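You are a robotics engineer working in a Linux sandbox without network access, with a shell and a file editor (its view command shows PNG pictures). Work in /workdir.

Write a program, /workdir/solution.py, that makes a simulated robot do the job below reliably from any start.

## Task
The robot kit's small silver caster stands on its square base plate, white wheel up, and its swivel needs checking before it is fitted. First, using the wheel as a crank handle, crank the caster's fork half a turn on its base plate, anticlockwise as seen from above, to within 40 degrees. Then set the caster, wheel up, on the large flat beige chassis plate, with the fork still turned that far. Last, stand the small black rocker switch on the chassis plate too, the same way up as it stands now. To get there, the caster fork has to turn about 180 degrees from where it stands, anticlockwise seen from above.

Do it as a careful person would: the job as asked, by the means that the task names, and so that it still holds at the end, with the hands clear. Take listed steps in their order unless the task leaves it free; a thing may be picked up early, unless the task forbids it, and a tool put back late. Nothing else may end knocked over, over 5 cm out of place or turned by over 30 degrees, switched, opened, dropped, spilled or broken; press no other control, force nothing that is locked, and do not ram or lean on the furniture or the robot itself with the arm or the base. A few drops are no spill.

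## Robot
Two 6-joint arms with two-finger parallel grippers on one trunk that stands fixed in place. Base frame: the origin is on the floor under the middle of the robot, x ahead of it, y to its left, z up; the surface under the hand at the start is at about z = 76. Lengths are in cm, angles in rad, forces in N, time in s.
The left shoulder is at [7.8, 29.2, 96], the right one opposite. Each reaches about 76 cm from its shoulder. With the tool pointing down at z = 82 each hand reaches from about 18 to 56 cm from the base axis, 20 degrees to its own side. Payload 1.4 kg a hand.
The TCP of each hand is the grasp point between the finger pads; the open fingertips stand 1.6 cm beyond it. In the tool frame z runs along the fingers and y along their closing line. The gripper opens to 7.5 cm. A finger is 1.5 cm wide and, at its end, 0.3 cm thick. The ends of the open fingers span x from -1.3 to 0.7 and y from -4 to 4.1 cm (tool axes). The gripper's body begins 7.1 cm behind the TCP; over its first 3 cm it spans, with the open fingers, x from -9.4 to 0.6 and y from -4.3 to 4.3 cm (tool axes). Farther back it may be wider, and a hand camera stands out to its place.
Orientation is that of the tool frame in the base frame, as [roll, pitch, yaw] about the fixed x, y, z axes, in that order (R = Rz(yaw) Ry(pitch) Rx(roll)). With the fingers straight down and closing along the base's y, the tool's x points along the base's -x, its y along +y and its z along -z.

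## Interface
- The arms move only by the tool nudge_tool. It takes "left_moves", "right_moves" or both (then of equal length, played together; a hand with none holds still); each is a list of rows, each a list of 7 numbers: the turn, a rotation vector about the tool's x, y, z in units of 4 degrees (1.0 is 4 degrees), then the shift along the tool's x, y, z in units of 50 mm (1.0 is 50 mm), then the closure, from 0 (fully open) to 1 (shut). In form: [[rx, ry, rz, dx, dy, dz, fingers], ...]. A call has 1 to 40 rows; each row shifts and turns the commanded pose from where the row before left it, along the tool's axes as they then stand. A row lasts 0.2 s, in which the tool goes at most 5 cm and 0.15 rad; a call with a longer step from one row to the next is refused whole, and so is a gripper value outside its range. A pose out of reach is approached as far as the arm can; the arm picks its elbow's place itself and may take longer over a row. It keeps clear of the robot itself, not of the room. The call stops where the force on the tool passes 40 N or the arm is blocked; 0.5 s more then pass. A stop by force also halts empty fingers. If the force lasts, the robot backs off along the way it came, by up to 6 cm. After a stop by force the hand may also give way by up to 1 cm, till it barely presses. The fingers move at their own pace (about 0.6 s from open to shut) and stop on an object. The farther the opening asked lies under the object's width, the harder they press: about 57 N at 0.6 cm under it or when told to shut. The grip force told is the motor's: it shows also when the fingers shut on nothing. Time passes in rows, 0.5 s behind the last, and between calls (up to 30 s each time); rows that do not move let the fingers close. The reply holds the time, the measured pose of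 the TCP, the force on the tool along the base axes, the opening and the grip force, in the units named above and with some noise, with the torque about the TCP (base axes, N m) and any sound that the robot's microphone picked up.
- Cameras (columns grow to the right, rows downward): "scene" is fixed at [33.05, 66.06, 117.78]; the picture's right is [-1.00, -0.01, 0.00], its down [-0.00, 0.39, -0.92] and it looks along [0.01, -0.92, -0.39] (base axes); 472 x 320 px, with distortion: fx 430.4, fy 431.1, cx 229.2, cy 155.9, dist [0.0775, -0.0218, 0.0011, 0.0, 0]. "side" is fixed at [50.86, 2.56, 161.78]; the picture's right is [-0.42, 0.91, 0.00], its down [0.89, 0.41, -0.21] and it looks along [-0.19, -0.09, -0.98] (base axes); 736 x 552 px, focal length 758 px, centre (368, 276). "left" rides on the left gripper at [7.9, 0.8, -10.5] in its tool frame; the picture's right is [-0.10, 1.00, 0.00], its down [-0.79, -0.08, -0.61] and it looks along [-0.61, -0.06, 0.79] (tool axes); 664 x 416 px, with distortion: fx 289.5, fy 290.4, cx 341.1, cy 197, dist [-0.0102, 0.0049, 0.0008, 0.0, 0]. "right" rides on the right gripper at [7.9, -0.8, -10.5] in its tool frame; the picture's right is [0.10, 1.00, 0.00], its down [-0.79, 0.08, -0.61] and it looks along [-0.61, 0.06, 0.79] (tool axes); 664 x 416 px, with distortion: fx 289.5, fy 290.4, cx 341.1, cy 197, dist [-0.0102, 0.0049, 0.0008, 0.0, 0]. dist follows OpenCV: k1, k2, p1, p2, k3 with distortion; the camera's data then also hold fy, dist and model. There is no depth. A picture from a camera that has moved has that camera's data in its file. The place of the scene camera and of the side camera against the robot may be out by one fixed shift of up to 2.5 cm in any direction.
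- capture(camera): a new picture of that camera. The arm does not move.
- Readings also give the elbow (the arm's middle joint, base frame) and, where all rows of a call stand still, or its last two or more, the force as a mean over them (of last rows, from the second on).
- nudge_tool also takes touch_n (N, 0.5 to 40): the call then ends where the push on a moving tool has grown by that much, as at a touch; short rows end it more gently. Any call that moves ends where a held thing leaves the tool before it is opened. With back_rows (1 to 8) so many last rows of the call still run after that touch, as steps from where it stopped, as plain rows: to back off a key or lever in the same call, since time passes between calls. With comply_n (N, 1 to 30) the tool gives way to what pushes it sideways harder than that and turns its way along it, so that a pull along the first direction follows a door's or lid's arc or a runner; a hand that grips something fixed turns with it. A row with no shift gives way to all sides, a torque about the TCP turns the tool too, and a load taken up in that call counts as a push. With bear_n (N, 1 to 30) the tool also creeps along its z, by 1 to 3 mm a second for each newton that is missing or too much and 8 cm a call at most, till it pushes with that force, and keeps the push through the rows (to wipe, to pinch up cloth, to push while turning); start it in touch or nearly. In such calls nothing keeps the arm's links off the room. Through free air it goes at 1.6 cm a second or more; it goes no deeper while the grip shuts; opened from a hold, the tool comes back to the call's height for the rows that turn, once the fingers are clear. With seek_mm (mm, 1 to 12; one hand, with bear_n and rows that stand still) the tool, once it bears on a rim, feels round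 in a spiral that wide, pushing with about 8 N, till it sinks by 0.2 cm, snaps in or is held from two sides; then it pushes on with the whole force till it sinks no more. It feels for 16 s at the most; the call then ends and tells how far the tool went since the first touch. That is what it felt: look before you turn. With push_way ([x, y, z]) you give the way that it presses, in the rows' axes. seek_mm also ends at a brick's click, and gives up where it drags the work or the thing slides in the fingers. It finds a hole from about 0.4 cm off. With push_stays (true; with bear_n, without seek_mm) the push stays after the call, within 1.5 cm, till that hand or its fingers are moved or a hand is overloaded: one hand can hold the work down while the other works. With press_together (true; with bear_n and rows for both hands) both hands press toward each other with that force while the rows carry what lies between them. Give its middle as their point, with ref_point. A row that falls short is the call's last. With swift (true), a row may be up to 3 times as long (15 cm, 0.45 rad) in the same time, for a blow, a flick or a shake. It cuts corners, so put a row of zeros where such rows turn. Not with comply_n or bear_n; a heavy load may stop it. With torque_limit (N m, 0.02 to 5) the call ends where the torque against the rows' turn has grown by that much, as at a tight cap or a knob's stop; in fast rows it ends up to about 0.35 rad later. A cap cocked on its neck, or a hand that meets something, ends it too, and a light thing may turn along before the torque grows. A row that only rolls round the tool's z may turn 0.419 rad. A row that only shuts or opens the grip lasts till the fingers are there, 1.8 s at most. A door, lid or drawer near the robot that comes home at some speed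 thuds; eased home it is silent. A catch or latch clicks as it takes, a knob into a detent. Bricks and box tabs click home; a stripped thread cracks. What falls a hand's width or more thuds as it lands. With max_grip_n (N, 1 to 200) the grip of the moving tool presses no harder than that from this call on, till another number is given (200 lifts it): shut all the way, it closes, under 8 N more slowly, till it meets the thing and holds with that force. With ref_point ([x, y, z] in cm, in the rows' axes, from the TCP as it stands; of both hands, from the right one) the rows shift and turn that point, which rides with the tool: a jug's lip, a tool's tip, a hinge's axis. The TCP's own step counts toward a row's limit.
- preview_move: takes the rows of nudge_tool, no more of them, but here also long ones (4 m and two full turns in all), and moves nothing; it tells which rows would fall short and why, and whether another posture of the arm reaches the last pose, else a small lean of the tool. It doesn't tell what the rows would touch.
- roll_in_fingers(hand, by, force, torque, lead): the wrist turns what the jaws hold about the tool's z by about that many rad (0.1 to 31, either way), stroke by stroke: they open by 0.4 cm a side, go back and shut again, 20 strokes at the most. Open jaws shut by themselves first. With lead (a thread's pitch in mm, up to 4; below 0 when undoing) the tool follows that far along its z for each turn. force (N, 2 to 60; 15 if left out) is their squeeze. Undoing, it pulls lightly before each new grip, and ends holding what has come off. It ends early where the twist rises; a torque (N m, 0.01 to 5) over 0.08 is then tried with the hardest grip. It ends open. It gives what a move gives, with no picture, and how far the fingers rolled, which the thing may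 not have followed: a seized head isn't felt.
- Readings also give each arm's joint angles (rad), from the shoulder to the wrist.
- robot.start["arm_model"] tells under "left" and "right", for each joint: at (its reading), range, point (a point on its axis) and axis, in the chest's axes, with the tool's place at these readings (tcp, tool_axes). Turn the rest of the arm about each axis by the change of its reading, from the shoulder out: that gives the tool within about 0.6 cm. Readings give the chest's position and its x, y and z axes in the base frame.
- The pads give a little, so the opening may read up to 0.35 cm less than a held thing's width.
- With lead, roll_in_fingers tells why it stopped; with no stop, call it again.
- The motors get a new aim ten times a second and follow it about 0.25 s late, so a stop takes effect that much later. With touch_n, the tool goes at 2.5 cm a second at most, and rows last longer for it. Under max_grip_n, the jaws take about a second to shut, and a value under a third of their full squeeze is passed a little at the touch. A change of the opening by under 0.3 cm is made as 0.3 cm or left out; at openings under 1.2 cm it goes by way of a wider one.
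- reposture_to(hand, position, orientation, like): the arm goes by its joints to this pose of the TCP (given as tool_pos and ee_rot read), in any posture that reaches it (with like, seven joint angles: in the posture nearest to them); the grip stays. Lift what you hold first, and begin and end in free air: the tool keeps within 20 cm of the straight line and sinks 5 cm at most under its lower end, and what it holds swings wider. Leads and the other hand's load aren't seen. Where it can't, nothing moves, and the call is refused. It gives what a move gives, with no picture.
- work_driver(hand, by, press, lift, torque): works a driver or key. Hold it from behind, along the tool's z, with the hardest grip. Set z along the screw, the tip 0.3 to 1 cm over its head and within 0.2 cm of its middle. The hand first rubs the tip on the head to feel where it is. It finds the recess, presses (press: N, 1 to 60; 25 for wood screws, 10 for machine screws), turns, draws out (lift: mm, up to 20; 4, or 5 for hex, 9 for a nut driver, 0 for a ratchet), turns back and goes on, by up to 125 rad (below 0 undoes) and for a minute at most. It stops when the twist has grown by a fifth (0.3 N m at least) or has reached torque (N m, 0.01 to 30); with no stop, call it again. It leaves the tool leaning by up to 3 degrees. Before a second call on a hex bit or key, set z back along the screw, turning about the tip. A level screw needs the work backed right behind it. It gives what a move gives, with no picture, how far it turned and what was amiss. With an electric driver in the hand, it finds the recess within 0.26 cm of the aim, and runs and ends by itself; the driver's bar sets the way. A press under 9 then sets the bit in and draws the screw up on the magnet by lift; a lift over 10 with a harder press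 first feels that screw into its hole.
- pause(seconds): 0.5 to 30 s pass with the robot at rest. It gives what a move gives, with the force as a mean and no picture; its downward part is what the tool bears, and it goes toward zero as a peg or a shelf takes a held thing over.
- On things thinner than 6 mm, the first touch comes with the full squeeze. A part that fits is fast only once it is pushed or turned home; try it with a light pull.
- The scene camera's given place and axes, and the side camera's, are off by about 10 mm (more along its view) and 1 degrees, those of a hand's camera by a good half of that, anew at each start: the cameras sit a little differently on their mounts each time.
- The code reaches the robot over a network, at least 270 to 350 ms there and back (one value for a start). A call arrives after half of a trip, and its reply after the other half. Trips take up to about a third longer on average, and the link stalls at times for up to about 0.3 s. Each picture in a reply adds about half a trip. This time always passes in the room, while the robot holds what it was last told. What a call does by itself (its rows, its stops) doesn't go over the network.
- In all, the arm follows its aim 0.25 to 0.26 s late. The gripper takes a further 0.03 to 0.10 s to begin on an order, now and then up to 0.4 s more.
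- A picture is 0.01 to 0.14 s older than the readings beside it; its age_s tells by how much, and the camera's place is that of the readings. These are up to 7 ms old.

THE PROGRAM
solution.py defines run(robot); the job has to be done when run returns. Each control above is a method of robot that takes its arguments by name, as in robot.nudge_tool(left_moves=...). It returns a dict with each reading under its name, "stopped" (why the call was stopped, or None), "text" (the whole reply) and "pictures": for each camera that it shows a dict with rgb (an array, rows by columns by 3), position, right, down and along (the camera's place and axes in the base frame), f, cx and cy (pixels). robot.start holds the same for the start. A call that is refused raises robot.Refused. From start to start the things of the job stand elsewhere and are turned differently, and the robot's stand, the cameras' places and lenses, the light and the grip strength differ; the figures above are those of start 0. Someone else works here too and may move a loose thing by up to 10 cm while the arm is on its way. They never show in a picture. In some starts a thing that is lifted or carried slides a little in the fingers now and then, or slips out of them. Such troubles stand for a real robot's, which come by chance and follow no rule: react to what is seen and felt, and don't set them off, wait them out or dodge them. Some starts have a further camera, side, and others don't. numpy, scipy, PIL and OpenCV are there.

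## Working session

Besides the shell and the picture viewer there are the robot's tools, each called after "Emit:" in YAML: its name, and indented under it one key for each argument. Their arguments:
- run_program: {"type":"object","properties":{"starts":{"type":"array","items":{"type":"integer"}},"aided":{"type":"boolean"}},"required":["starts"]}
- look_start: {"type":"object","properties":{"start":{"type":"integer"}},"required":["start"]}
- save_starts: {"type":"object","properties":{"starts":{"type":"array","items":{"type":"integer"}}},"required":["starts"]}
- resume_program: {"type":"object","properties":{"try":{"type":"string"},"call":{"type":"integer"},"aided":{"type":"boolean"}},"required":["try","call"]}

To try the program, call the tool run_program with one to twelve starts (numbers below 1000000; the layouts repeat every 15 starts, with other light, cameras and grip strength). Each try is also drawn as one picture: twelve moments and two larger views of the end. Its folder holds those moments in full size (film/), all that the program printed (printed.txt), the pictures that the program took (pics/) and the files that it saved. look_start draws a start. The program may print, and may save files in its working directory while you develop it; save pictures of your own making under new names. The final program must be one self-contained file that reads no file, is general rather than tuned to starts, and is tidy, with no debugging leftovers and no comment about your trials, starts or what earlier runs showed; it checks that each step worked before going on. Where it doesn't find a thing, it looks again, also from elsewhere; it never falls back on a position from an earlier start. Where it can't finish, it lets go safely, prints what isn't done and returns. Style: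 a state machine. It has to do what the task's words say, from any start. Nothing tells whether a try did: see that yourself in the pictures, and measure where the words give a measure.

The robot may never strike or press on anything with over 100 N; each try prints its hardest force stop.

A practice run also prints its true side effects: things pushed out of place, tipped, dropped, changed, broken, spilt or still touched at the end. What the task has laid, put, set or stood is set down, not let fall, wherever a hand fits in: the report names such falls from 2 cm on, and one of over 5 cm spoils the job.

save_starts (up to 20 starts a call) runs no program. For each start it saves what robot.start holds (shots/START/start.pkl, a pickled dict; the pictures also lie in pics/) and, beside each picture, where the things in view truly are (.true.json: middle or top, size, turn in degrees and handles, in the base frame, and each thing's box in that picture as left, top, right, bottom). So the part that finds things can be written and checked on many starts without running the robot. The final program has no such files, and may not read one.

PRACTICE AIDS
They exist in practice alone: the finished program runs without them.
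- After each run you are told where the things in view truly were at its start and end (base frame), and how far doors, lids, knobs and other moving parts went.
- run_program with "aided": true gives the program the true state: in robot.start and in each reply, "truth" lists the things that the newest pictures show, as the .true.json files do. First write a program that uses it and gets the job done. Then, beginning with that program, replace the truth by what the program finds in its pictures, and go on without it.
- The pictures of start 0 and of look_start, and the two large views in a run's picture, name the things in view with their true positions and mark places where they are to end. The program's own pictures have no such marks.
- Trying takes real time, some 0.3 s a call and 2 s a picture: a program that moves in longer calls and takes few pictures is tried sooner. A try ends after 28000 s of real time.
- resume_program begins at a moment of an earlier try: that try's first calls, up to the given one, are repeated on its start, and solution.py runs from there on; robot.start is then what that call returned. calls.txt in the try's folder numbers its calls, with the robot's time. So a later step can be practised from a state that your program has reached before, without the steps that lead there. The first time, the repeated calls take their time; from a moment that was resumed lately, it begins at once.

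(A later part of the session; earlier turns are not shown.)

```bash
cd /workdir && cat src/a_head.py src/d_arm.py
```

```text
"""Crank a caster's fork half a turn, then set the caster and a rocker switch on the chassis plate.

Lengths are in cm, angles in rad and forces in N, in the robot's base frame. Everything is found
with the two hand cameras; the job itself is the state machine in class Job.
"""
from collections import Counter, namedtuple
from enum import Enum, auto
from functools import cached_property
from itertools import combinations, product

import cv2
import numpy as np
from scipy.optimize import least_squares, minimize
from scipy.spatial.transform import Rotation

BENCH_Z = 76.0
PLATE_Z = BENCH_Z + 0.3
FULL_GAP = 7.5


def wrap(angle, period=2 * np.pi):
    """The equivalent of an angle that lies nearest to zero."""
    return (angle + period / 2) % period - period / 2


def ramp(value, zero, one):
    return np.clip((value - zero) / (one - zero), 0, 1)


def heading(angle):
    return np.array([np.cos(angle), np.sin(angle)])


def turn_z(angle):
    c, s = np.cos(angle), np.sin(angle)
    return np.array([[c, -s, 0], [s, c, 0], [0, 0, 1]])


def box(xs, ys, zs):
    return np.array(list(product(xs, ys, zs)), float)


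def ring(radius, count=16):
    return radius * heading(np.arange(count) * 2 * np.pi / count).T


def prism(outline, zs):
    return np.array([(x, y, z) for x, y in outline for z in zs])


# ---------------------------------------------------------------- arms

class Setback(Exception):
    """A step did not work out. With lost, the bench has to be surveyed before going on."""

    def __init__(self, reason, lost=False):
        super().__init__(reason)
        self.lost = lost


class Pose(namedtuple("Pose", "pos yaw lean")):
    """A hand pose with a level closing line. At yaw 0 the fingers close along y and lean towards +x.
    The fields may be arrays that broadcast together."""

    @property
    def axes(self):
        yaw, lean = np.broadcast_arrays(self.yaw, self.lean)
        cy, sy, cl, sl = np.cos(yaw), np.sin(yaw), np.cos(lean), np.sin(lean)
        return np.moveaxis(np.array([[-cl * cy, -sy, sl * cy], [-cl * sy, cy, sl * sy], [-sl, 0 * cl, -cl]]),
                           (0, 1), (-2, -1))

    def raised(self, rise):
        """Drawn back along the fingers until it is that much higher."""
        return self._replace(pos=self.pos - self.axes[..., 2] * rise / np.cos(self.lean))

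    def lifted(self, rise):
        return self._replace(pos=self.pos + (0, 0, rise))

    def towards(self, other, share):
        return Pose(*(a + share * (b - a) for a, b in zip(self, other)))

    def turned(self, angle, pivot):
        return Pose(pivot + turn_z(angle) @ (self.pos - pivot), self.yaw + angle, self.lean)


class Arm:
    """One arm with its gripper and camera. The joints are soft, so the pose asked of the robot
    (the aim) leads the wanted pose by whatever the readings show to be needed."""
    UPPER_ARM, FOREARM = 26.4, 25.2
    MAX_STRETCH, MAX_BEND, MAX_ROLL = 49.7, 1.72, 1.85
    TRAVEL_Z = 88.0

    def __init__(self, robot, side):
        self.robot, self.side, self.reading = robot, side, robot.start
        self.sign = 1 if side == "left" else -1
        self.base = np.array([6.0, 30.0 * self.sign, 96.0])
        self.skew, self.mount = np.eye(3), None
        self.closure, self.loaded = max(1 - self.gap / FULL_GAP, 0.0), False
        self._aim_at_reading()

    @property
    def pos(self):
        return np.array(self.reading[self.side + "_tool_pos"], float)

    @property
    def axes(self):
        return self.skew @ Rotation.from_euler("xyz", self.reading[self.side + "_ee_rot"]).as_matrix()

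    @property
    def gap(self):
        return self.reading[self.side + "_finger_gap"]

    @property
    def upward_force(self):
        return self.reading.get(self.side + "_mean force", self.reading[self.side + "_wrist_force"])[2]

    def posture(self, pose):
        """For a pose: the distance from shoulder to wrist, the wrist's roll, and the way outward.
        A wrist that is bent down to its limit counts as a stretch to the limit."""
        x, y, z = np.moveaxis(self.skew.T @ pose.axes, -1, 0)
        hand = pose.pos - 4.4 * x - 16.6 * z - self.base
        radius = np.linalg.norm(hand[..., :2], axis=-1)
        out = hand * (1, 1, 0) / radius[..., None]
        across = np.cross((0, 0, 1), out)
        outward_lean = np.arctan2(np.sum(out * z, -1), -z[..., 2])
        ahead, up = radius - 2 - 7.4 * np.sin(outward_lean), hand[..., 2] + 7.4 * np.cos(outward_lean)
        stretch = np.hypot(ahead, up)
        cosine = (self.FOREARM ** 2 + stretch ** 2 - self.UPPER_ARM ** 2) / (2 * self.FOREARM * stretch)
        bend = np.arctan2(up, ahead) + np.arcsin(np.minimum(cosine, 1)) - outward_lean
        roll = np.arctan2(np.sum(across * x, -1), np.sum(across * y, -1))
        return np.maximum(stretch, self.MAX_STRETCH + 30 * (bend - self.MAX_BEND)), np.abs(roll), out

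    def strain(self, pose, slack=0.0):
        """How hard a pose is for the arm: 0 when easy, infinite when out of reach."""
        stretch, roll, _ = self.posture(pose)
        cost = ramp(stretch, 43, self.MAX_STRETCH) ** 2 + 0.5 * ramp(roll, 1.4, self.MAX_ROLL)
        return np.where((stretch < self.MAX_STRETCH + slack) & (roll < self.MAX_ROLL + 0.2 * slack), cost, np.inf)

    def drawn_in(self, pose, slack=0.0):
        """The pose, brought nearer if the arm would be too straight there: it then loses its way."""
        stretch, _, out = self.posture(pose)
        return pose._replace(pos=pose.pos - 1.1 * out * max(stretch - self.MAX_STRETCH - slack, 0))

    # -- pictures

    def capture(self):
        """A picture with the readings that belong to it."""
        picture = self.robot.capture(camera=self.side)["pictures"][self.side]
        return picture, self.pos, self.skew.T @ self.axes, self.gap

    def view(self, shot=None):
        picture, tcp, read_axes, gap = shot or self.capture()
        return View(picture, tcp, self.skew @ read_axes, gap, self.mount or given_mount(picture, tcp, read_axes))

    def calibrate(self, shots):
        """Learn the camera's true place on the hand and the hand's true tilt from a survey."""
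        shift = mount_shift([self.view(shot) for shot in shots])
        if shift is None:
            raise Setback(f"the {self.side} fingertips are not clear in the pictures", lost=True)
        place, camera_axes = given_mount(*shots[0][:3])
        self.mount = (place + shift, camera_axes)
        skew = hand_skew([self.view(shot) for shot in shots])
        if skew is not None:
            self.skew = skew

    # -- moves

    def _aim_at_reading(self):
        axes = self.axes
        yaw = np.arctan2(-axes[0, 1], axes[1, 1])
        self.pose = Pose(self.pos, yaw, np.arctan2(axes[:2, 2] @ heading(yaw), -axes[2, 2]))
        self.aim_pos, self.aim_axes, self.lead = self.pos, self.skew.T @ axes, np.zeros(3)

    def follow(self, poses, speed=3.0, rest=0, **options):
        """Pass through the poses at so many cm a row, then stand still for some rows."""
        rows = []
        for self.pose in poses:
            shift = self.drawn_in(self.pose._replace(pos=self.pose.pos + self.lead), 1.1).pos - self.aim_pos
            turn = Rotation.from_matrix(self.aim_axes.T @ self.skew.T @ self.pose.axes).as_rotvec()
            count = int(max(np.linalg.norm(shift) / speed, np.linalg.norm(turn) / 0.11)) + 1
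            for _ in range(count):
                rows.append([*np.degrees(turn / count) / 4, *self.aim_axes.T @ shift / count / 5, self.closure])
                self.aim_axes = self.aim_axes @ Rotation.from_rotvec(turn / count).as_matrix()
            self.aim_pos = self.aim_pos + shift
        rows = np.array(rows + [[0] * 6 + [self.closure]] * rest, float).tolist()
        for first in range(0, len(rows), 40):
            self._play(rows[first:first + 40], options)

    def _play(self, rows, options):
        try:
            self.reading = self.robot.nudge_tool(**{self.side + "_moves": rows}, **options)
            trouble = self.reading["stopped"]
            if not trouble and "out of reach" in self.reading["text"]:
                trouble = "is at the end of its reach"
                self._restart()
        except self.robot.Refused as refusal:
            trouble = f"refused a move: {refusal}"
        if self.loaded and self.gap < 0.5:
            self.loaded, trouble = False, "has lost what it held"
        if trouble:
            self._aim_at_reading()
            raise Setback(f"the {self.side} arm {trouble}")

    def _restart(self):
        """After a move that fell short the robot's aim is unknown, so give it a new one outright."""
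        self._aim_at_reading()
        pose = self.drawn_in(self.pose, -1.0)
        orientation = Rotation.from_matrix(self.skew.T @ pose.axes).as_euler("xyz")
        self.reading = self.robot.reposture_to(hand=self.side, position=pose.pos.tolist(), orientation=orientation.tolist())

    def path_to(self, pose, stride):
        turn = np.hypot(pose.yaw - self.pose.yaw, pose.lean - self.pose.lean)
        count = int((np.linalg.norm(pose.pos - self.pose.pos) + 6 * turn) / stride) + 1
        return [self.pose.towards(pose, step / count) for step in range(1, count + 1)]

    def travel(self, pose):
        """Go to a pose by way of free air, without minding the last centimetre."""
        self.lead = np.zeros(3)
        up, over = (p.raised(max(self.TRAVEL_Z - p.pos[2], 0)) for p in (self.pose, pose))
        way = [self.drawn_in(up.towards(over, share), -1.0) for share in np.linspace(0, 1, 9)]
        self.follow(way + [pose])

    def _correct(self, correction):
        self.lead = np.clip(self.lead + correction, -3.0, 3.0)

    def steer(self, pose, tolerance, stride=1.5):
        """Go to a pose in short legs, making up for the arm's lag after each."""
        for leg in self.path_to(pose, stride):
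            self._correct(0.7 * (self.pose.pos - self.pos))
            self.follow([leg], speed=1.0, rest=1)
        for attempt in range(12):
            error = pose.pos - self.pos
            distance = np.linalg.norm(error)
            if distance < tolerance + 0.02 * attempt:
                return
            self._correct(error * max(0.5, 0.14 / distance))
            self.follow([pose], speed=1.0, rest=1)
        if np.linalg.norm(pose.pos - self.pos) > tolerance + 0.4:
            raise Setback(f"the {self.side} hand does not get to its place")

    def open(self, gap):
        self.closure, self.loaded = 1 - gap / FULL_GAP, False
        self.follow([], rest=1)

    def grip(self, width):
        """Close on a thing, only to just under its width, so that a bad grip can't fling it."""
        self.closure = 1 - (width - 0.5) / FULL_GAP
        self.follow([], rest=1, max_grip_n=20)
        self.follow([], rest=2)
        if abs(self.gap - width) > 0.3:
            raise Setback(f"the {self.side} fingers closed to {self.gap:.2f} cm instead of {width} cm")

    def clamp(self):
        """Shut all the way, so that the fingers follow a load that slides, and tell when it is gone."""
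        self.closure, self.loaded = 1.0, True
        self.follow([], rest=2)

    def lower(self, expected_z):
        """Sink until the hand or its load rests: it stops, and the force grows beyond the friction
        felt while it sank freely. Then take back most of the push, but stay in touch."""
        heights, friction, lag = [self.pos[2]], self.upward_force + 4, 0.5
        while heights[-1] > expected_z - 2.0 and len(heights) < 30:
            near = heights[-1] < expected_z + 1.7
            step = 0.35 if near else 0.6
            if not near:
                self._correct(0.5 * (self.pose.pos - self.pos) * (1, 1, 0))
            self.follow([self.pose.lifted(-step)], speed=0.4, rest=3)
            heights.append(self.pos[2])
            if len(heights) > 2 and heights[-3] - heights[-1] > 1.5 * step:
                friction, lag = self.upward_force, self.pos[2] - self.aim_pos[2]
            elif len(heights) > 3 and heights[-4] - heights[-1] < 0.45 and self.upward_force > friction + 2.3:
                if heights[-1] > expected_z + 1.5:
                    raise Setback(f"the {self.side} hand rests too high")
                push = max(self.pos[2] - self.aim_pos[2] - lag, 0)
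                self.stay(lead=self.aim_pos + (0, 0, 0.65 * push) - self.pos)
                return
        raise Setback(f"the {self.side} hand feels nothing under it")

    def press(self):
        """Bear lightly on what the hand holds."""
        before = self.upward_force
        for depth in (1.2, 0.4, 0.4, 0.4, 0.4):
            self.follow([self.pose.lifted(-depth)], speed=0.4, rest=3)
            if self.upward_force > max(before, 0) + 4.5:
                break

    def stay(self, lead=(0, 0, 0)):
        """Want the hand where it is, and push no farther than by the lead."""
        self.pose, self.lead = self.pose._replace(pos=self.pos), np.array(lead, float)
        self.follow([self.pose], speed=0.5)

    def park(self):
        parked = Pose(np.array([32.0, 40.0 * self.sign, 96.0]), 0.0, 0.0)
        if np.linalg.norm(self.pos - parked.pos) > 4:
            self.travel(parked)
```

```bash
cd /workdir && cat src/e_job.py
```

```text
# ---------------------------------------------------------------- planning

class Grip(namedtuple("Grip", "shape turn width depth cost askew lean raises", defaults=(0.0, 0.0, 0.0, False))):
    """A way to hold a thing by its handle: the hand's yaw against the thing's bearing, the width
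    between the pads, and how far beyond the TCP the handle lies. Fingers that come in askew swing
    the thing into line; a grip that raises turns a toppled thing up by a quarter turn on its way."""

    def pose(self, pos, bearing):
        reach, _, height = self.shape.handle
        spot = pos + np.stack([reach * np.cos(bearing), reach * np.sin(bearing), height + 0 * bearing], -1)
        return Pose(spot, wrap(bearing + self.turn + self.askew), self.lean).raised(self.depth * np.cos(self.lean))

    def thing_in(self, pose):
        """Where the thing is when the hand holds it so at this pose."""
        bearing = pose.yaw - self.turn - self.askew
        pos = pose.pos - self.pose(np.zeros(3), bearing).pos
        return Sighting(self.shape, np.append(pos[:2], SEEN_LEVEL), np.full(len(self.shape.periods), bearing))

    @property
    def final(self):
        """The grip as it is when the thing is set down."""
        if self.raises:
            shape = SWITCH_ON_END if self.shape is SWITCH_UPSIDE_DOWN else SWITCH
            return Grip(shape, self.shape.turn, self.width, self.depth, lean=self.lean + 1.42)
        return self._replace(askew=0.0)


def leaning(grips, max_lean):
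    """The grips at each lean up to so many degrees; the more they lean, the more they cost."""
    return [grip._replace(lean=np.radians(lean), cost=grip.cost + 8 * (lean / max_lean) ** 3)
            for grip in grips for lean in range(0, max_lean + 1, 5)]


def grounded(grip):
    """The grip so deep that the fingertips touch the ground."""
    return grip._replace(depth=1.6 - (grip.shape.handle[2] - 0.6 * abs(np.sin(grip.lean))) / np.cos(grip.lean))


ALONG, ACROSS = (0, np.pi), (-np.pi / 2, np.pi / 2)
TOPPLED_WIDTHS = {SWITCH_ON_END: 1.05, SWITCH_ON_SIDE: 1.5, SWITCH_UPSIDE_DOWN: 1.0}
# The crank grip pinches the wheel's tread. The wheel spins freely, so the caster is carried by the fork's cheeks.
TREAD_GRIPS = leaning([Grip(CASTER, turn, 2.4, 1.1) for turn in ACROSS], 20)
CARRY_GRIPS = {
    CASTER: leaning([Grip(CASTER, turn, 1.9, 0.8, 8 * abs(askew), askew)
                     for turn in ALONG for askew in (0, -0.25, 0.25, -0.5, 0.5)], 50),
    SWITCH: leaning([Grip(SWITCH, turn, 1.05, 0.85) for turn in ALONG]
                    + [Grip(SWITCH, turn, 1.5, 0.85, 0.7) for turn in ACROSS], 40),
    **{shape: [grounded(grip) for grip in leaning([Grip(shape, turn, width, 0) for turn in ALONG], 40)]
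       for shape, width in TOPPLED_WIDTHS.items()}}
RAISING_GRIPS = {shape: [grounded(Grip(shape, 0, width, 0, lean=-0.64, raises=True))]
                 for shape, width in TOPPLED_WIDTHS.items()}

# Places on the plate's centre line, with their costs; the switch's are clear of the holes.
PLATE_SPOTS = {CASTER: {-4.3: 0.1, -2.0: 0.0, 3.0: 2.5, 5.5: 2.7}, SWITCH: {5.8: 0.0, 2.6: 0.1, -5.2: 1.5}}
TURNS = np.radians(np.arange(-180, 180, 15))
HOVER, POISE = 4.8, 2.4          # heights over a grip from which the hand looks
CLEARANCE = 2.0                  # under a carried thing
APART = 6.5                      # room that the hand needs between the caster and the switch
RELAY_COST = 2.5
MAX_STROKE, TURN_TOLERANCE = np.radians(65), np.radians(12)
HAND_CORNERS = np.vstack([box((9.7,), (-2, 2), (-9.1,)), box((-9.4, -7, -4.5), (-4.3, 0, 4.3), (-7.1,)),
                          box((-4.5,), (-3, 3), (-4.7,)), box((-2.5, 1), (-3, 3), (-2.5,)),
                          box((0,), (-2.2, 2.2), (1.6,))])

Stroke = namedtuple("Stroke", "cost arm grip angle")
Carry = namedtuple("Carry", "cost arm grip spot turn index")


def distance_to_line(point, start, ends):
    """From a point to the straight ways from one start to some ends, seen from above."""
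    ways, offset = (ends - start)[..., :2], (point - start)[:2]
    share = np.clip(ways @ offset / (np.sum(ways ** 2, -1) + 1e-9), 0, 1)
    return np.linalg.norm(ways * share[..., None] - offset, axis=-1)


class Planner:
    """Chooses arms, grips and places for one thing, minding the other one and the grips that have
    failed. A cost is 0 for what is easy and infinite for what can't be done."""

    def __init__(self, arms, thing, other, failures):
        self.arms, self.thing, self.other, self.failures = arms, thing, other, failures

    def strain(self, arm, pose, slack=0.0):
        """The cost of coming down to a pose."""
        corners = pose.pos[..., None, :] + HAND_CORNERS @ np.swapaxes(pose.axes, -1, -2) - self.other.pos
        gaps = np.maximum(np.hypot(corners[..., 0], corners[..., 1]) - self.other.shape.radius,
                          corners[..., 2] - self.other.shape.height)
        return (np.maximum(arm.strain(pose, slack), 0.5 * arm.strain(pose.raised(HOVER), slack + 0.5))
                + 8 * ramp(gaps.min(-1), 2.2, 0.2) ** 2)

    def options(self, grips):
        return [(arm, grip, grip.cost + 0.6 * self.failures[arm, grip.shape, grip.turn])
                for arm, grip in product(self.arms, grips)]

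    def viewpoint(self, tried_yaws):
        """The arm and the pose for a steep, near look at the thing from a side not yet tried."""
        def cost(choice):
            arm, pose = choice
            ray = pose.pos + pose.axes @ arm.mount[0] - middle
            distance = np.linalg.norm(ray)
            return (arm.strain(pose, -0.3) + 0.1 * distance + 6 * ramp(ray[2] / distance, 0.9, 0.4) ** 2
                    + 0.02 * np.linalg.norm(arm.pos - pose.pos) + 0.1 * abs(pose.yaw - arm.pose.yaw)
                    + sum(2 * ramp(abs(pose.yaw - yaw), 1.0, 0.0) for yaw in tried_yaws))

        middle = np.append(self.thing.pos[:2], SEEN_LEVEL + 1)
        poses = [Pose(middle, yaw, lean).raised(distance * np.cos(lean))
                 for yaw in TURNS[4:-3] for lean in np.radians(np.arange(0, 55, 5)) for distance in (8, 12, 16, 20)]
        return min(product(self.arms, poses), key=cost)

    def stroke(self, remaining):
        """The best next stroke of the crank; it is cut short where the arm's range ends."""
        shares = np.linspace(0, 1, 9)
        angles = shares * remaining / np.ceil(abs(remaining) / MAX_STROKE)
        strokes = []
        for arm, grip, cost in self.options(TREAD_GRIPS):
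            poses = grip.pose(self.thing.pos, self.thing.angles[0] + angles)
            cost += 0.01 * np.linalg.norm(arm.pos - self.thing.pos) + 0.05 * abs(poses.yaw[0] - arm.pose.yaw)
            costs = cost + np.maximum.accumulate(self.strain(arm, poses)) + 8 * (1 - shares)
            strokes += [Stroke(costs[k], arm, grip, angles[k]) for k in range(2, len(shares))]
        return min(strokes, key=lambda stroke: stroke.cost)

    def pick_costs(self, grips, spots, goals=None, goal_costs=None):
        """For the thing at each spot and turned by each of TURNS, the cost of taking it by one of
        the grips and, if there are goals, of setting it down on one of them."""
        best = np.full((len(spots), len(TURNS)), np.inf)
        for arm, grip, cost in self.options(grips):
            if goals is not None:
                cost += np.min(self.strain(arm, grip.final.pose(goals[:, None], TURNS)) + goal_costs[:, None])
            if np.isfinite(cost):
                picks = grip.pose(spots[:, None], self.thing.angles[0] + TURNS)
                best = np.minimum(best, cost + self.strain(arm, picks, -0.7))
        return best

    def carry(self, grips, spots, spot_costs):
        """The cheapest way to take the thing to one of the spots. spot_costs has a row for each
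        spot, and one column or one for each of TURNS."""
        thing, best = self.thing, Carry(np.inf, *[None] * 5)
        passing = distance_to_line(self.other.pos, thing.pos, spots) < APART - 1.5
        spot_costs = spot_costs + (passing + 0.02 * np.linalg.norm(spots - thing.pos, axis=-1))[:, None]
        for arm, grip, cost in self.options(grips):
            pick = grip.pose(thing.pos, thing.angles[0])
            cost += self.strain(arm, pick)
            if cost + spot_costs.min(initial=np.inf) >= best.cost:
                continue
            turns = wrap(TURNS + grip.final.turn - grip.turn - grip.askew)
            drops = grip.final.pose(spots[:, None], thing.angles[0] + TURNS)._replace(yaw=pick.yaw + turns)
            costs = cost + spot_costs + 0.2 * np.abs(turns) + self.strain(arm, drops)
            for share in (0.25, 0.5, 0.75):
                costs += 0.1 * arm.strain(pick.towards(drops, share).lifted(CLEARANCE), 0.5)
            index, turn = np.unravel_index(costs.argmin(), costs.shape)
            if costs[index, turn] < best.cost:
                best = Carry(costs[index, turn], arm, grip, spots[index], turns[turn], index)
        return best

    def way_round(self, arm, end):
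        """The hand's way to a pose, bent round the other thing on the easier side."""
        poses = [arm.pose] + arm.path_to(end, 2.0)
        offsets = np.array([pose.pos - self.other.pos for pose in poses])[:, :2]
        radius = min(APART - 0.5, *np.linalg.norm(offsets[[0, -1]], axis=1))
        bearing = np.arctan2(*(offsets[-1] - offsets[0])[::-1])
        widths = np.sqrt(np.maximum(radius ** 2 - (offsets @ heading(bearing)) ** 2, 0))
        ways = []
        for aside in (heading(bearing + turn) for turn in ACROSS):
            pushes = (widths > 0) * np.maximum(widths - offsets @ aside, 0)
            way = [pose._replace(pos=pose.pos + np.append(push * aside, 0)) for pose, push in zip(poses, pushes)]
            ways.append((0.1 * pushes.sum() + min(max(arm.strain(pose, 0.9) for pose in way), 3), way[1:-1]))
        return min(ways, key=lambda way: way[0])[1]


# ---------------------------------------------------------------- the job

class Swivel:
    """Counts how far the fork has turned on its base. The base looks the same after half a turn,
    so each sighting is read as the turn that takes the least unexpected movement of fork and base."""

    def __init__(self, first):
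        self.first, self.zero = first, None
        self.turned, self.doubtful = 0.0, None
        self.expected, self.expected_bearing = 0.0, None

    def update(self, sighting):
        """Whether the sighting is believed; one that is far from the expected needs a second."""
        bearing, base_yaw = sighting.angles
        if self.zero is None:
            moved = np.linalg.norm(sighting.pos - self.first.pos) > 3.5
            drift = wrap(bearing - base_yaw - self.first.angles[0] + self.first.angles[1], np.pi / 2)
            self.zero, self.expected_bearing = bearing - base_yaw - moved * drift, bearing
        guess = self.expected + wrap(bearing - self.expected_bearing) / 2
        turned = guess + wrap(bearing - base_yaw - self.zero - guess, np.pi)
        confirmed = self.doubtful is not None and abs(turned - self.doubtful) < 0.35
        if abs(turned - self.expected) < 0.9 or confirmed:
            self.turned, self.doubtful = turned, None
            self.expected, self.expected_bearing = turned, bearing
        else:
            self.doubtful = turned
        return self.doubtful is None

    @property
    def remaining(self):
        return np.pi - self.turned


class State(Enum):
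    SURVEY = auto()
    INSPECT = auto()
    CRANK = auto()
    MAKE_ROOM = auto()
    CARRY_CASTER = auto()
    RAISE_SWITCH = auto()
    CARRY_SWITCH = auto()
    CHECK = auto()
    DONE = auto()
    FAILED = auto()


Hold = namedtuple("Hold", "arm grip home")   # home is the pose from which the thing was lifted, if it was
SHAPES = {"caster": [CASTER], "switch": [SWITCH, *TOPPLED_WIDTHS]}


class Job:
    MAX_STEPS, MAX_SETBACKS = 90, 20
    SURVEY_POINTS = ((33, 20), (43, 16), (42, 2), (33, 0))
    SURVEY_OFFSETS = ((0, 0, 0), (6, 1, -3), (-3, -6, 1), (1, 7, -1), (-6, 2, -2))

    def __init__(self, robot):
        self.arms = [Arm(robot, side) for side in ("left", "right")]
        self.arm, self.hold = None, None
        self.things, self.plate, self.room, self.swivel = {}, None, None, None
        self.unsure, self.failures = [], Counter()
        self.surveys, self.handled, self.cranked, self.checked = 0, set(), False, False

    def run(self):
        steps = {State.SURVEY: self.survey,
                 State.INSPECT: self.inspect,
                 State.CRANK: self.crank,
                 State.MAKE_ROOM: self.make_room,
                 State.CARRY_CASTER: lambda: self.carry_to_plate("caster"),
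                 State.RAISE_SWITCH: self.raise_switch,
                 State.CARRY_SWITCH: lambda: self.carry_to_plate("switch"),
                 State.CHECK: self.check}
        state, setbacks = State.SURVEY, 0
        for _ in range(self.MAX_STEPS):
            print(state.name)
            try:
                steps[state]()
                state = self.next_state()
            except Setback as setback:
                print(f"  setback: {setback}")
                setbacks += 1
                self.get_clear()
                state = State.SURVEY if setback.lost or state is State.SURVEY else self.next_state()
            if setbacks > self.MAX_SETBACKS:
                state = State.FAILED
            if state in (State.DONE, State.FAILED):
                break
        self.finish(state)

    def next_state(self):
        if self.unsure:
            return State.INSPECT
        if not self.fork_turned():
            crowded = np.linalg.norm(self.things["caster"].pos - self.things["switch"].pos) < APART - 0.5
            in_reach = np.isfinite(self.planner("caster").stroke(self.swivel.remaining).cost)
            return State.CRANK if in_reach and not crowded else State.MAKE_ROOM
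        if not self.on_plate("caster"):
            return State.CARRY_CASTER
        if self.things["switch"].shape is not SWITCH:
            return State.RAISE_SWITCH
        if not self.on_plate("switch"):
            return State.CARRY_SWITCH
        return State.DONE if self.checked else State.CHECK

    def fork_turned(self):
        """Once cranked to the half turn, the fork may be off by some more without a new stroke."""
        self.cranked = abs(self.swivel.remaining) < (2.2 if self.cranked else 1) * TURN_TOLERANCE
        return self.cranked

    def plate_margin(self, pos):
        """How far inside the plate's outline a place is; negative outside."""
        local = (pos[:2] - self.plate.xy) @ turn_z(self.plate.yaw)[:2, :2]
        return cv2.pointPolygonTest(PLATE_OUTLINE.astype(np.float32), tuple(local), True)

    def on_plate(self, name):
        return self.plate_margin(self.things[name].pos) > self.things[name].shape.radius - 0.2

    def plate_spot(self, along):
        return np.append(self.plate.xy + along * heading(self.plate.yaw), SEEN_LEVEL + PLATE_Z - BENCH_Z)

    def planner(self, name):
        other, = (thing for key, thing in self.things.items() if key != name)
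        return Planner(self.arms, self.things[name], other, self.failures)

    def use(self, arm):
        """Take the other arm out of the way."""
        self.arm = arm
        for other in self.arms:
            if other is not arm:
                other.park()

    # -- looking

    def survey(self):
        """Picture the bench with both hands, from other places each time, and find everything."""
        offset = np.array(self.SURVEY_OFFSETS[self.surveys % len(self.SURVEY_OFFSETS)])
        self.surveys += 1
        views = []
        for arm in self.arms:
            self.use(arm)
            arm.open(4.5 if arm.mount is None else 0.5)
            shots = []
            for point in self.SURVEY_POINTS:
                arm.travel(Pose((np.append(point, 93.0) + offset) * (1, arm.sign, 1), 0.0, 0.2))
                shots.append(arm.capture())
            if arm.mount is None:
                arm.calibrate(shots)
            views += map(arm.view, shots)
        self.plate = find_plate(views)
        if self.plate is None:
            raise Setback("the chassis plate is not in sight", lost=True)
        allowed = np.min([np.linalg.norm(MAP_XY - arm.base[:2], axis=-1) for arm in self.arms], axis=0) < 69
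        for name, shapes in SHAPES.items():
            sighting = find_thing(views, shapes if name in self.handled else shapes[:1], allowed, tries=14)
            if sighting is None or sighting.score < SURE:
                raise Setback(f"the {name} is not in sight", lost=True)
            self.things[name] = sighting
            allowed &= np.linalg.norm(MAP_XY - sighting.pos[:2], axis=-1) > sighting.shape.radius
        self.swivel = self.swivel or Swivel(self.things["caster"])
        self.unsure = sorted(self.handled | {"caster"})
        self.map_room(views)

    def map_room(self, views):
        """Map how far each place is from the bench's edge and from all but the two loose parts."""
        colours, seen = top_view(views, BENCH_Z)
        bare = (cv2.GaussianBlur(colours[..., WOOD], (0, 0), 0.5 / MAP_STEP) > 0.55) & (seen > 0.2)
        for shape, pos, *_ in self.things.values():
            smear = shape.height / 2
            bare |= np.linalg.norm(MAP_XY - pos[:2] - (smear, 0), axis=-1) < shape.radius + smear + 0.5
        self.room = MAP_STEP * cv2.distanceTransform(np.pad(bare, 1).astype(np.uint8), cv2.DIST_L2, 5)[1:-1, 1:-1]

    def look(self, views, shapes):
        """Find a thing again from nearby; gives how far it is from where it was."""
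        name = shapes[0].name
        before = self.things[name]
        sighting = fit_thing(views, shapes, before.pos)
        if sighting.score < SURE:
            around = np.linalg.norm(MAP_XY - before.pos[:2], axis=-1) < 13
            found = find_thing(views[:1], shapes, around, tries=4) or sighting
            sighting = max(sighting, found, key=lambda candidate: candidate.score)
        shift = np.linalg.norm(sighting.pos - before.pos)
        if sighting.score < (FAINT if shift < 2 else SURE - 0.1):
            raise Setback(f"the {name} is not where it was", lost=True)
        self.things[name] = sighting._replace(
            angles=before.angles + wrap(sighting.angles - before.angles, sighting.shape.periods))
        return shift

    def inspect(self):
        """Look at a thing, from one side after another, until it is plain how it stands."""
        name, views, yaws = self.unsure[0], [], []
        for _ in range(5):
            arm, pos = self.arm, self.things[name].pos
            ahead = arm.axes.T @ (pos - arm.pos)
            if views or self.checked or np.linalg.norm(ahead - (0, 0, 7.5)) > 3.5 or arm.pose.lean > 0.5:
                arm, pose = self.planner(name).viewpoint(yaws)
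                self.use(arm)
                arm.travel(pose)
            if arm.gap < 3:
                arm.open(4.5)
            views, yaws = [arm.view()] + views[:name == "switch"], yaws + [arm.pose.yaw]
            self.look(views, SHAPES[name])
            if self.is_plain(self.things[name], views):
                break
        else:
            raise Setback(f"it is not plain how the {name} stands", lost=True)
        self.unsure.remove(name)
        if self.plate_margin(self.things[name].pos) > -2:
            self.plate = find_plate(views[:1], self.plate) or self.plate

    def is_plain(self, sighting, views):
        """Whether a sighting settles the fork's turn, or whether the switch stands or how it lies."""
        if sighting.shape is not CASTER:
            return sighting.score > SURE and sighting.margin > (0.05 if len(views) > 1 else 0.15)
        ray = views[0].origin - sighting.pos
        return sighting.score > SURE - 0.1 and ray[2] > 0.53 * np.linalg.norm(ray) and self.swivel.update(sighting)

    def check(self):
        """Have both things on the plate looked at once more."""
        self.unsure, self.checked = ["switch", "caster"], True

    # -- handling

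    def grasp(self, arm, grip):
        """Come down on a thing, looking and correcting on the way, and close the fingers on it."""
        name = grip.shape.name

        def target():
            pose = grip.pose(self.things[name].pos, self.things[name].angles[0])
            if not np.isfinite(self.planner(name).strain(arm, pose, slack=0.7)):
                raise Setback(f"the {name} needs another grip")
            return pose

        self.use(arm)
        self.checked, self.unsure = False, [name]
        self.failures[arm, grip.shape, grip.turn] += 1
        arm.open(grip.width + 2.2)
        if np.linalg.norm(arm.pos - target().raised(HOVER).pos) > 3 or abs(arm.pose.yaw - target().yaw) > 0.4:
            arm.travel(target().raised(HOVER))
        for rise, tolerance, leeway in ((HOVER, 0.7, 1.5), (POISE, 0.25, 0.5)):
            for _ in range(3):
                arm.steer(target().raised(rise), tolerance, stride=2.0)
                shift = self.look([arm.view()], [grip.shape])
                if shift > (3.5 if rise == HOVER else 1.8) or abs(arm.pose.yaw - target().yaw) > 0.6:
                    raise Setback(f"the {name} has been moved")
                if shift < leeway and abs(arm.pose.yaw - target().yaw) < 0.2:
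                    break
        if grip.shape in TOPPLED_WIDTHS:
            arm.steer(target().lifted(1.0), 0.17, stride=1.0)
            arm.lower(target().pos[2])
        else:
            arm.steer(target(), 0.17, stride=1.0)
        self.hold = Hold(arm, grip, None)
        self.handled.add(name)
        arm.grip(grip.width)

    def let_go(self):
        arm, grip, _ = self.hold
        self.things[grip.shape.name] = grip.final.thing_in(arm.pose._replace(pos=arm.pos))
        if grip.shape is CASTER:
            self.swivel.expected_bearing = self.things["caster"].angles[0]
        if arm.gap > 0.5:
            arm.open(min(arm.gap + 2.6, FULL_GAP))
        self.hold = None
        arm.steer(arm.pose.raised(POISE), 0.8, stride=1.2)
        arm.steer(arm.pose.raised(HOVER - POISE), 1.0, stride=3.0)

    def crank(self):
        """One stroke of the crank. Bearing on the wheel keeps the base from turning along."""
        _, arm, grip, angle = self.planner("caster").stroke(self.swivel.remaining)
        print(f"  the fork has turned {np.degrees(self.swivel.turned):.0f} degrees")
        self.grasp(arm, grip)
        unpressed_z = arm.aim_pos[2]
        arm.press()
        self.swivel.expected += 0.7 * angle
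        pivot = self.things["caster"].pos
        arm.follow([arm.pose.turned(share * angle, pivot) for share in np.linspace(0, 1, 15)[1:]], rest=2)
        arm.stay(lead=(0, 0, unpressed_z - arm.pos[2]))
        # One finger stands between the fork's cheeks; opened wide down there, it would drag them round.
        arm.open(grip.width + 0.6)
        arm.steer(arm.pose.raised(1.0), 0.4, stride=1.2)
        self.let_go()
        self.failures.clear()

    def bench_spots(self, name):
        """Bare places on the bench with room for a thing and the hand, and their costs."""
        radius = self.things[name].shape.radius
        xy, room = MAP_XY[::8, ::8].reshape(-1, 2), self.room[::8, ::8].ravel()
        apart = np.linalg.norm(xy - self.planner(name).other.pos[:2], axis=-1)
        reach = np.min([np.linalg.norm(xy - arm.base[:2], axis=-1) for arm in self.arms], axis=0)
        fit = (room > radius + 1.8) & (apart > APART + 1.5) & (reach < 56) & (np.abs(xy[:, 1]) < 28)
        costs = ramp(room, radius + 3.3, radius + 1.8) + 0.03 * np.linalg.norm(xy - self.plate.xy, axis=-1)
        return np.insert(xy[fit], 2, SEEN_LEVEL, axis=1), costs[fit, None]

    def make_room(self):
        """Set the caster where the hand has the reach and the room to crank it all the way round."""
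        planner, (spots, costs) = self.planner("caster"), self.bench_spots("caster")
        costs = costs + planner.pick_costs(TREAD_GRIPS, spots).max(axis=1, keepdims=True)
        self.carry(planner.carry(CARRY_GRIPS[CASTER], spots, costs))

    def raise_switch(self):
        """Stand the toppled switch up on the bench, or first lay it so that a hand can do that."""
        planner, (spots, costs) = self.planner("switch"), self.bench_spots("switch")
        shape = planner.thing.shape
        onward = planner.pick_costs(RAISING_GRIPS[shape], spots)
        plans = (planner.carry(RAISING_GRIPS[shape], spots, costs),
                 planner.carry(CARRY_GRIPS[shape], spots, RELAY_COST + costs + onward))
        self.carry(min(plans, key=lambda plan: plan.cost))

    def carry_to_plate(self, name):
        """Carry a thing to the plate, or to a place from where the other hand can take it there."""
        planner, (spots, costs) = self.planner(name), self.bench_spots(name)
        grips = CARRY_GRIPS[planner.thing.shape]
        alongs, goal_costs = map(np.array, zip(*PLATE_SPOTS[planner.thing.shape].items()))
        goals = np.array([self.plate_spot(along) for along in alongs])
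        goal_costs[np.linalg.norm(goals - planner.other.pos, axis=-1) < APART - 0.5] = np.inf
        direct = planner.carry(grips, goals, goal_costs[:, None])
        if direct.cost > RELAY_COST:
            relay = planner.carry(grips, spots, RELAY_COST + costs + planner.pick_costs(grips, spots, goals, goal_costs))
            if relay.cost <= direct.cost:
                self.carry(relay)
                return
        self.carry(direct, alongs[direct.index])

    def carry(self, plan, along=None):
        """Take a thing to a spot. If that lies along the plate, it follows the plate as seen on arrival."""
        cost, arm, grip, spot, turn, _ = plan
        if not np.isfinite(cost):
            raise Setback("no hand can take the thing further", lost=True)
        self.grasp(arm, grip)
        arm.clamp()
        self.hold = self.hold._replace(home=arm.pose)
        yaw = arm.pose.yaw + turn
        arm.steer(arm.pose.lifted(CLEARANCE), 0.6, stride=1.0)
        for _ in range(3):
            drop = grip.final.pose(spot, yaw - grip.final.turn)._replace(yaw=yaw)
            if not np.isfinite(arm.strain(drop, slack=0.9)):
                raise Setback(f"the place for the {grip.shape.name} is out of reach", lost=True)
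            self.convey(drop)
            if along is None:
                break
            plate = find_plate([arm.view()], self.plate)
            if plate is None or (self.on_plate("caster") and np.linalg.norm(plate.xy - self.plate.xy) > 3):
                raise Setback("the plate is not where it was", lost=True)
            self.plate, before = plate, spot
            spot = self.plate_spot(along)
            if np.linalg.norm(spot - before) < 0.5:
                break
        arm.lower(drop.pos[2])
        self.let_go()
        self.failures.clear()

    def convey(self, pose):
        """Bring what is held to just over a pose. It stays low, so that it can't fall far."""
        arm, grip, _ = self.hold
        for stop in self.planner(grip.shape.name).way_round(arm, pose.lifted(CLEARANCE)):
            arm.steer(stop, 1.5, stride=3.0)
        arm.steer(pose.lifted(CLEARANCE), 0.35, stride=2.0)

    # -- troubles and the end

    def get_clear(self):
        """Put back whatever is held, or failing that set it down where it is; then let go and rise."""
        for attempt in range(5):
            try:
                if self.hold is not None:
                    arm, _, home = self.hold
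                    arm.follow([], rest=4)
                    if arm.loaded and home is not None and attempt < 4:
                        if attempt < 2:
                            arm.steer(arm.pose.lifted(home.pos[2] + CLEARANCE - arm.pose.pos[2]), 0.6, stride=1.0)
                            self.convey(home)
                        arm.lower(home.pos[2])
                    self.let_go()
                for arm in self.arms:
                    if arm.pos[2] < BENCH_Z + 6:
                        arm.stay()
                        arm.follow([arm.pose.raised(BENCH_Z + 8 - arm.pos[2])], speed=1.0)
                return
            except Setback as setback:
                print(f"  while getting clear: {setback}")

    def finish(self, state):
        for arm in self.arms:
            try:
                arm.park()
            except Setback as setback:
                print(f"  while parking: {setback}")
        if state is State.DONE:
            print(f"Done: the fork is turned by {np.degrees(self.swivel.turned):.0f} degrees; both parts stand on the plate.")
            return
        placed = {name for name, thing in self.things.items()
                  if self.plate and self.on_plate(name) and thing.shape is SHAPES[name][0] and name not in self.unsure}
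        steps = {"cranking the fork half a turn": self.swivel and self.fork_turned(),
                 "setting the caster on the plate": "caster" in placed,
                 "standing the switch on the plate": "switch" in placed}
        print("Not done:", ", ".join(step for step, done in steps.items() if not done) or "the last check")


def run(robot):
    Job(robot).run()
```

```bash
cd /workdir && cat runs/020_start113/printed.txt | cut -c1-150 | head -70; wc -l runs/020_start113/log.txt runs/020_start113/moves.txt; grep -n "lost\|setback" runs/020_start113/log.txt
```

```text
SURVEY CRANK 0 (l0) CRANK 51 (l0) CRANK 120 (l0) CASTER (r15) SB: the right arm has lost what it held; ? CRANK 316 (l5) CRANK 270 (l5) CRANK 224 (l0) 
  107 runs/020_start113/log.txt
  277 runs/020_start113/moves.txt
  384 total
39:[126]   setback: the right arm has lost what it held
```

```bash
cd /workdir && cat dev/wrap.py | head -150
```

```text
# ---- dev wrapper
import pickle, sys, time, builtins, traceback
np.set_printoptions(precision=2, suppress=True, linewidth=200)
_real_run = run
class _Proxy:
    def __init__(s, robot): s.r = robot; s.start = robot.start; s.Refused = robot.Refused; s.T = {}; s.n = 0; s.note(robot.start); s.calls = open('moves.txt', 'w')
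    def note(s, r):
        for t in r.get('truth', []): s.T[t['name']] = t
    def capture(s, camera):
        r = s.r.capture(camera=camera); s.note(r); s.n += 1; return r
    def reposture_to(s, **k):
        r = s.r.reposture_to(**k); s.n += 1; print(s.n, 'reposture', k, file=s.calls); return r
    def nudge_tool(s, **k):
        r = s.r.nudge_tool(**k); s.note(r); s.n += 1; side = 'left' if 'left_moves' in k else 'right'; a = [a for a in _JOB[0].arms if a.side == side][0]
        f = sys._getframe(3); who = f.f_code.co_name + '<' + f.f_back.f_code.co_name
        e = np.degrees(Rotation.from_matrix(Rotation.from_euler('xyz', r[side + '_ee_rot']).as_matrix() @ a.aim_axes.T).as_rotvec())
        print(s.n, '%.0f' % r['time'], side[0], who, 'pos', np.array(r[side + '_tool_pos']), 'err', np.array(r[side + '_tool_pos']) - a.pose.pos, 'lead', a.lead, 'rot', e.round(1), 'F', np.array(r.get(side + '_mean force', r[side + '_wrist_force'])), 'gap', r[side + '_finger_gap'], s.brief(), r['stopped'] or '', r.get('sound', '') or '', file=s.calls, flush=True)
        return r
    def brief(s):
        o = ''
        for n in ('caster', 'rocker switch'):
            if n in s.T: t = s.T[n]; o += ' %s%s y%.0f t%.0f' % (n[0], t['centre'], t['yaw'], t.get('tilt', 0))
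        if 'caster fork' in s.T: o += ' f%.0f' % s.T['caster fork']['now']
        return o
_JOB = []; _LOG = []
def run(robot):
    px = _Proxy(robot); out = open('log.txt', 'w'); real_print = builtins.print; shown = []
    def log(*a): real_print('[%d]' % px.n, *a, file=out, flush=True)
    def pr(*a, **k):
        if 'file' in k: return real_print(*a, **k)
        log(*a); t = ' '.join(map(str, a)).strip(); shown.append(t[:75] + ';' if 'setback' in t or 'while' in t else t if 'one:' in t else t.replace('the fork has turned ', '').replace(' degrees', ''))
    globals()['print'] = pr
    look0, grasp0, survey0, fp0, cap0, lower0, plain0 = Job.look, Job.grasp, Job.survey, find_plate, Arm.capture, Arm.lower, Job.is_plain
    NAMES = {CASTER: 'caster', SWITCH: 'switch', SWITCH_ON_END: 'switchE', SWITCH_ON_SIDE: 'switchS', SWITCH_UPSIDE_DOWN: 'switchU'}
    def cap(self):
        s = cap0(self); _LOG.append(dict(n=px.n, cam=self.side, shot=s, who=sys._getframe(2).f_code.co_name, truth={k: px.T[k] for k in ('caster', 'caster fork', 'caster wheel', 'chassis plate', 'rocker switch', 'rocker') if k in px.T})); return s
    def show(j, name):
        t = j.things.get(name)
        return '' if t is None else '%s %s %s sc %.2f mg %.2f' % (NAMES[t.shape], t.pos, np.degrees(t.angles).round(0), t.score, t.margin)
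    def look(self, views, shapes, **k):
        try: return look0(self, views, shapes, **k)
        finally: log('   look', len(_LOG) - 1, self.arm.side[0], 'z%.1f' % self.arm.pos[2], show(self, shapes[0].name), '| true', px.brief())
    def plain(self, s, views):
        r = plain0(self, s, views); log('   plain', r, 'swivel %.0f' % np.degrees(self.swivel.turned))
        if not r: shown.append('?')
        return r
    def grasp(self, arm, grip):
        log('   grasp', arm.side, NAMES[grip.shape], 'turn %.0f askew %.0f lean %.0f width' % tuple(np.degrees([grip.turn, grip.askew, grip.lean])), grip.width); shown.append('(%s%.0f%s)' % (arm.side[0], np.degrees(grip.lean), NAMES[grip.shape][6:]))
        grasp0(self, arm, grip); log('   gripped', arm.pos, arm.gap, '| true', px.brief())
    def survey(self):
        try: survey0(self)
        finally: log('   survey', show(self, 'caster'), show(self, 'switch'), self.plate and (self.plate.xy, round(np.degrees(self.plate.yaw))), [[round(float(s.score), 2) for s in x] for x in FIND_LOG[-2:]], 'skew', *[np.degrees(Rotation.from_matrix(a.skew).as_rotvec()).round(1) for a in self.arms])
    def fp(views, expected=None):
        p = fp0(views, expected); t = px.T.get('chassis plate'); log('   plate', len(_LOG) - 1, p and (p.xy, round(np.degrees(p.yaw))), np.array(PLATE_LOG[-1]), '| true', t and (t['centre'][:2], t['yaw'])); return p
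    drops = [_DROPS]
    def lower(self, z):
        j = _JOB[0]
        if drops[0] and self.loaded and j.hold.grip.shape is SWITCH:
            drops[0] -= 1; shown.append('DROP'); self.open(3.0); raise Setback('dropped on purpose')
        lower0(self, z); log('   lowered', self.pos, 'expected %.2f' % z, '| true', px.brief())
    Arm.capture, Job.look, Job.grasp, Job.survey, Arm.lower, Job.is_plain = cap, look, grasp, survey, lower, plain; globals()['find_plate'] = fp
    t0 = time.process_time()
    try:
        job = Job(px); _JOB.append(job); job.run()
    finally:
        real_print(' '.join(shown).replace('INSPECT ', '').replace('CARRY_', '').replace('setback', 'SB')[:900], 'cpu %.0f' % (time.process_time() - t0))
        pickle.dump(dict(log=_LOG, cal={a.side: (a.skew, a.mount) for a in _JOB[0].arms}), open('log.pkl', 'wb'))
```

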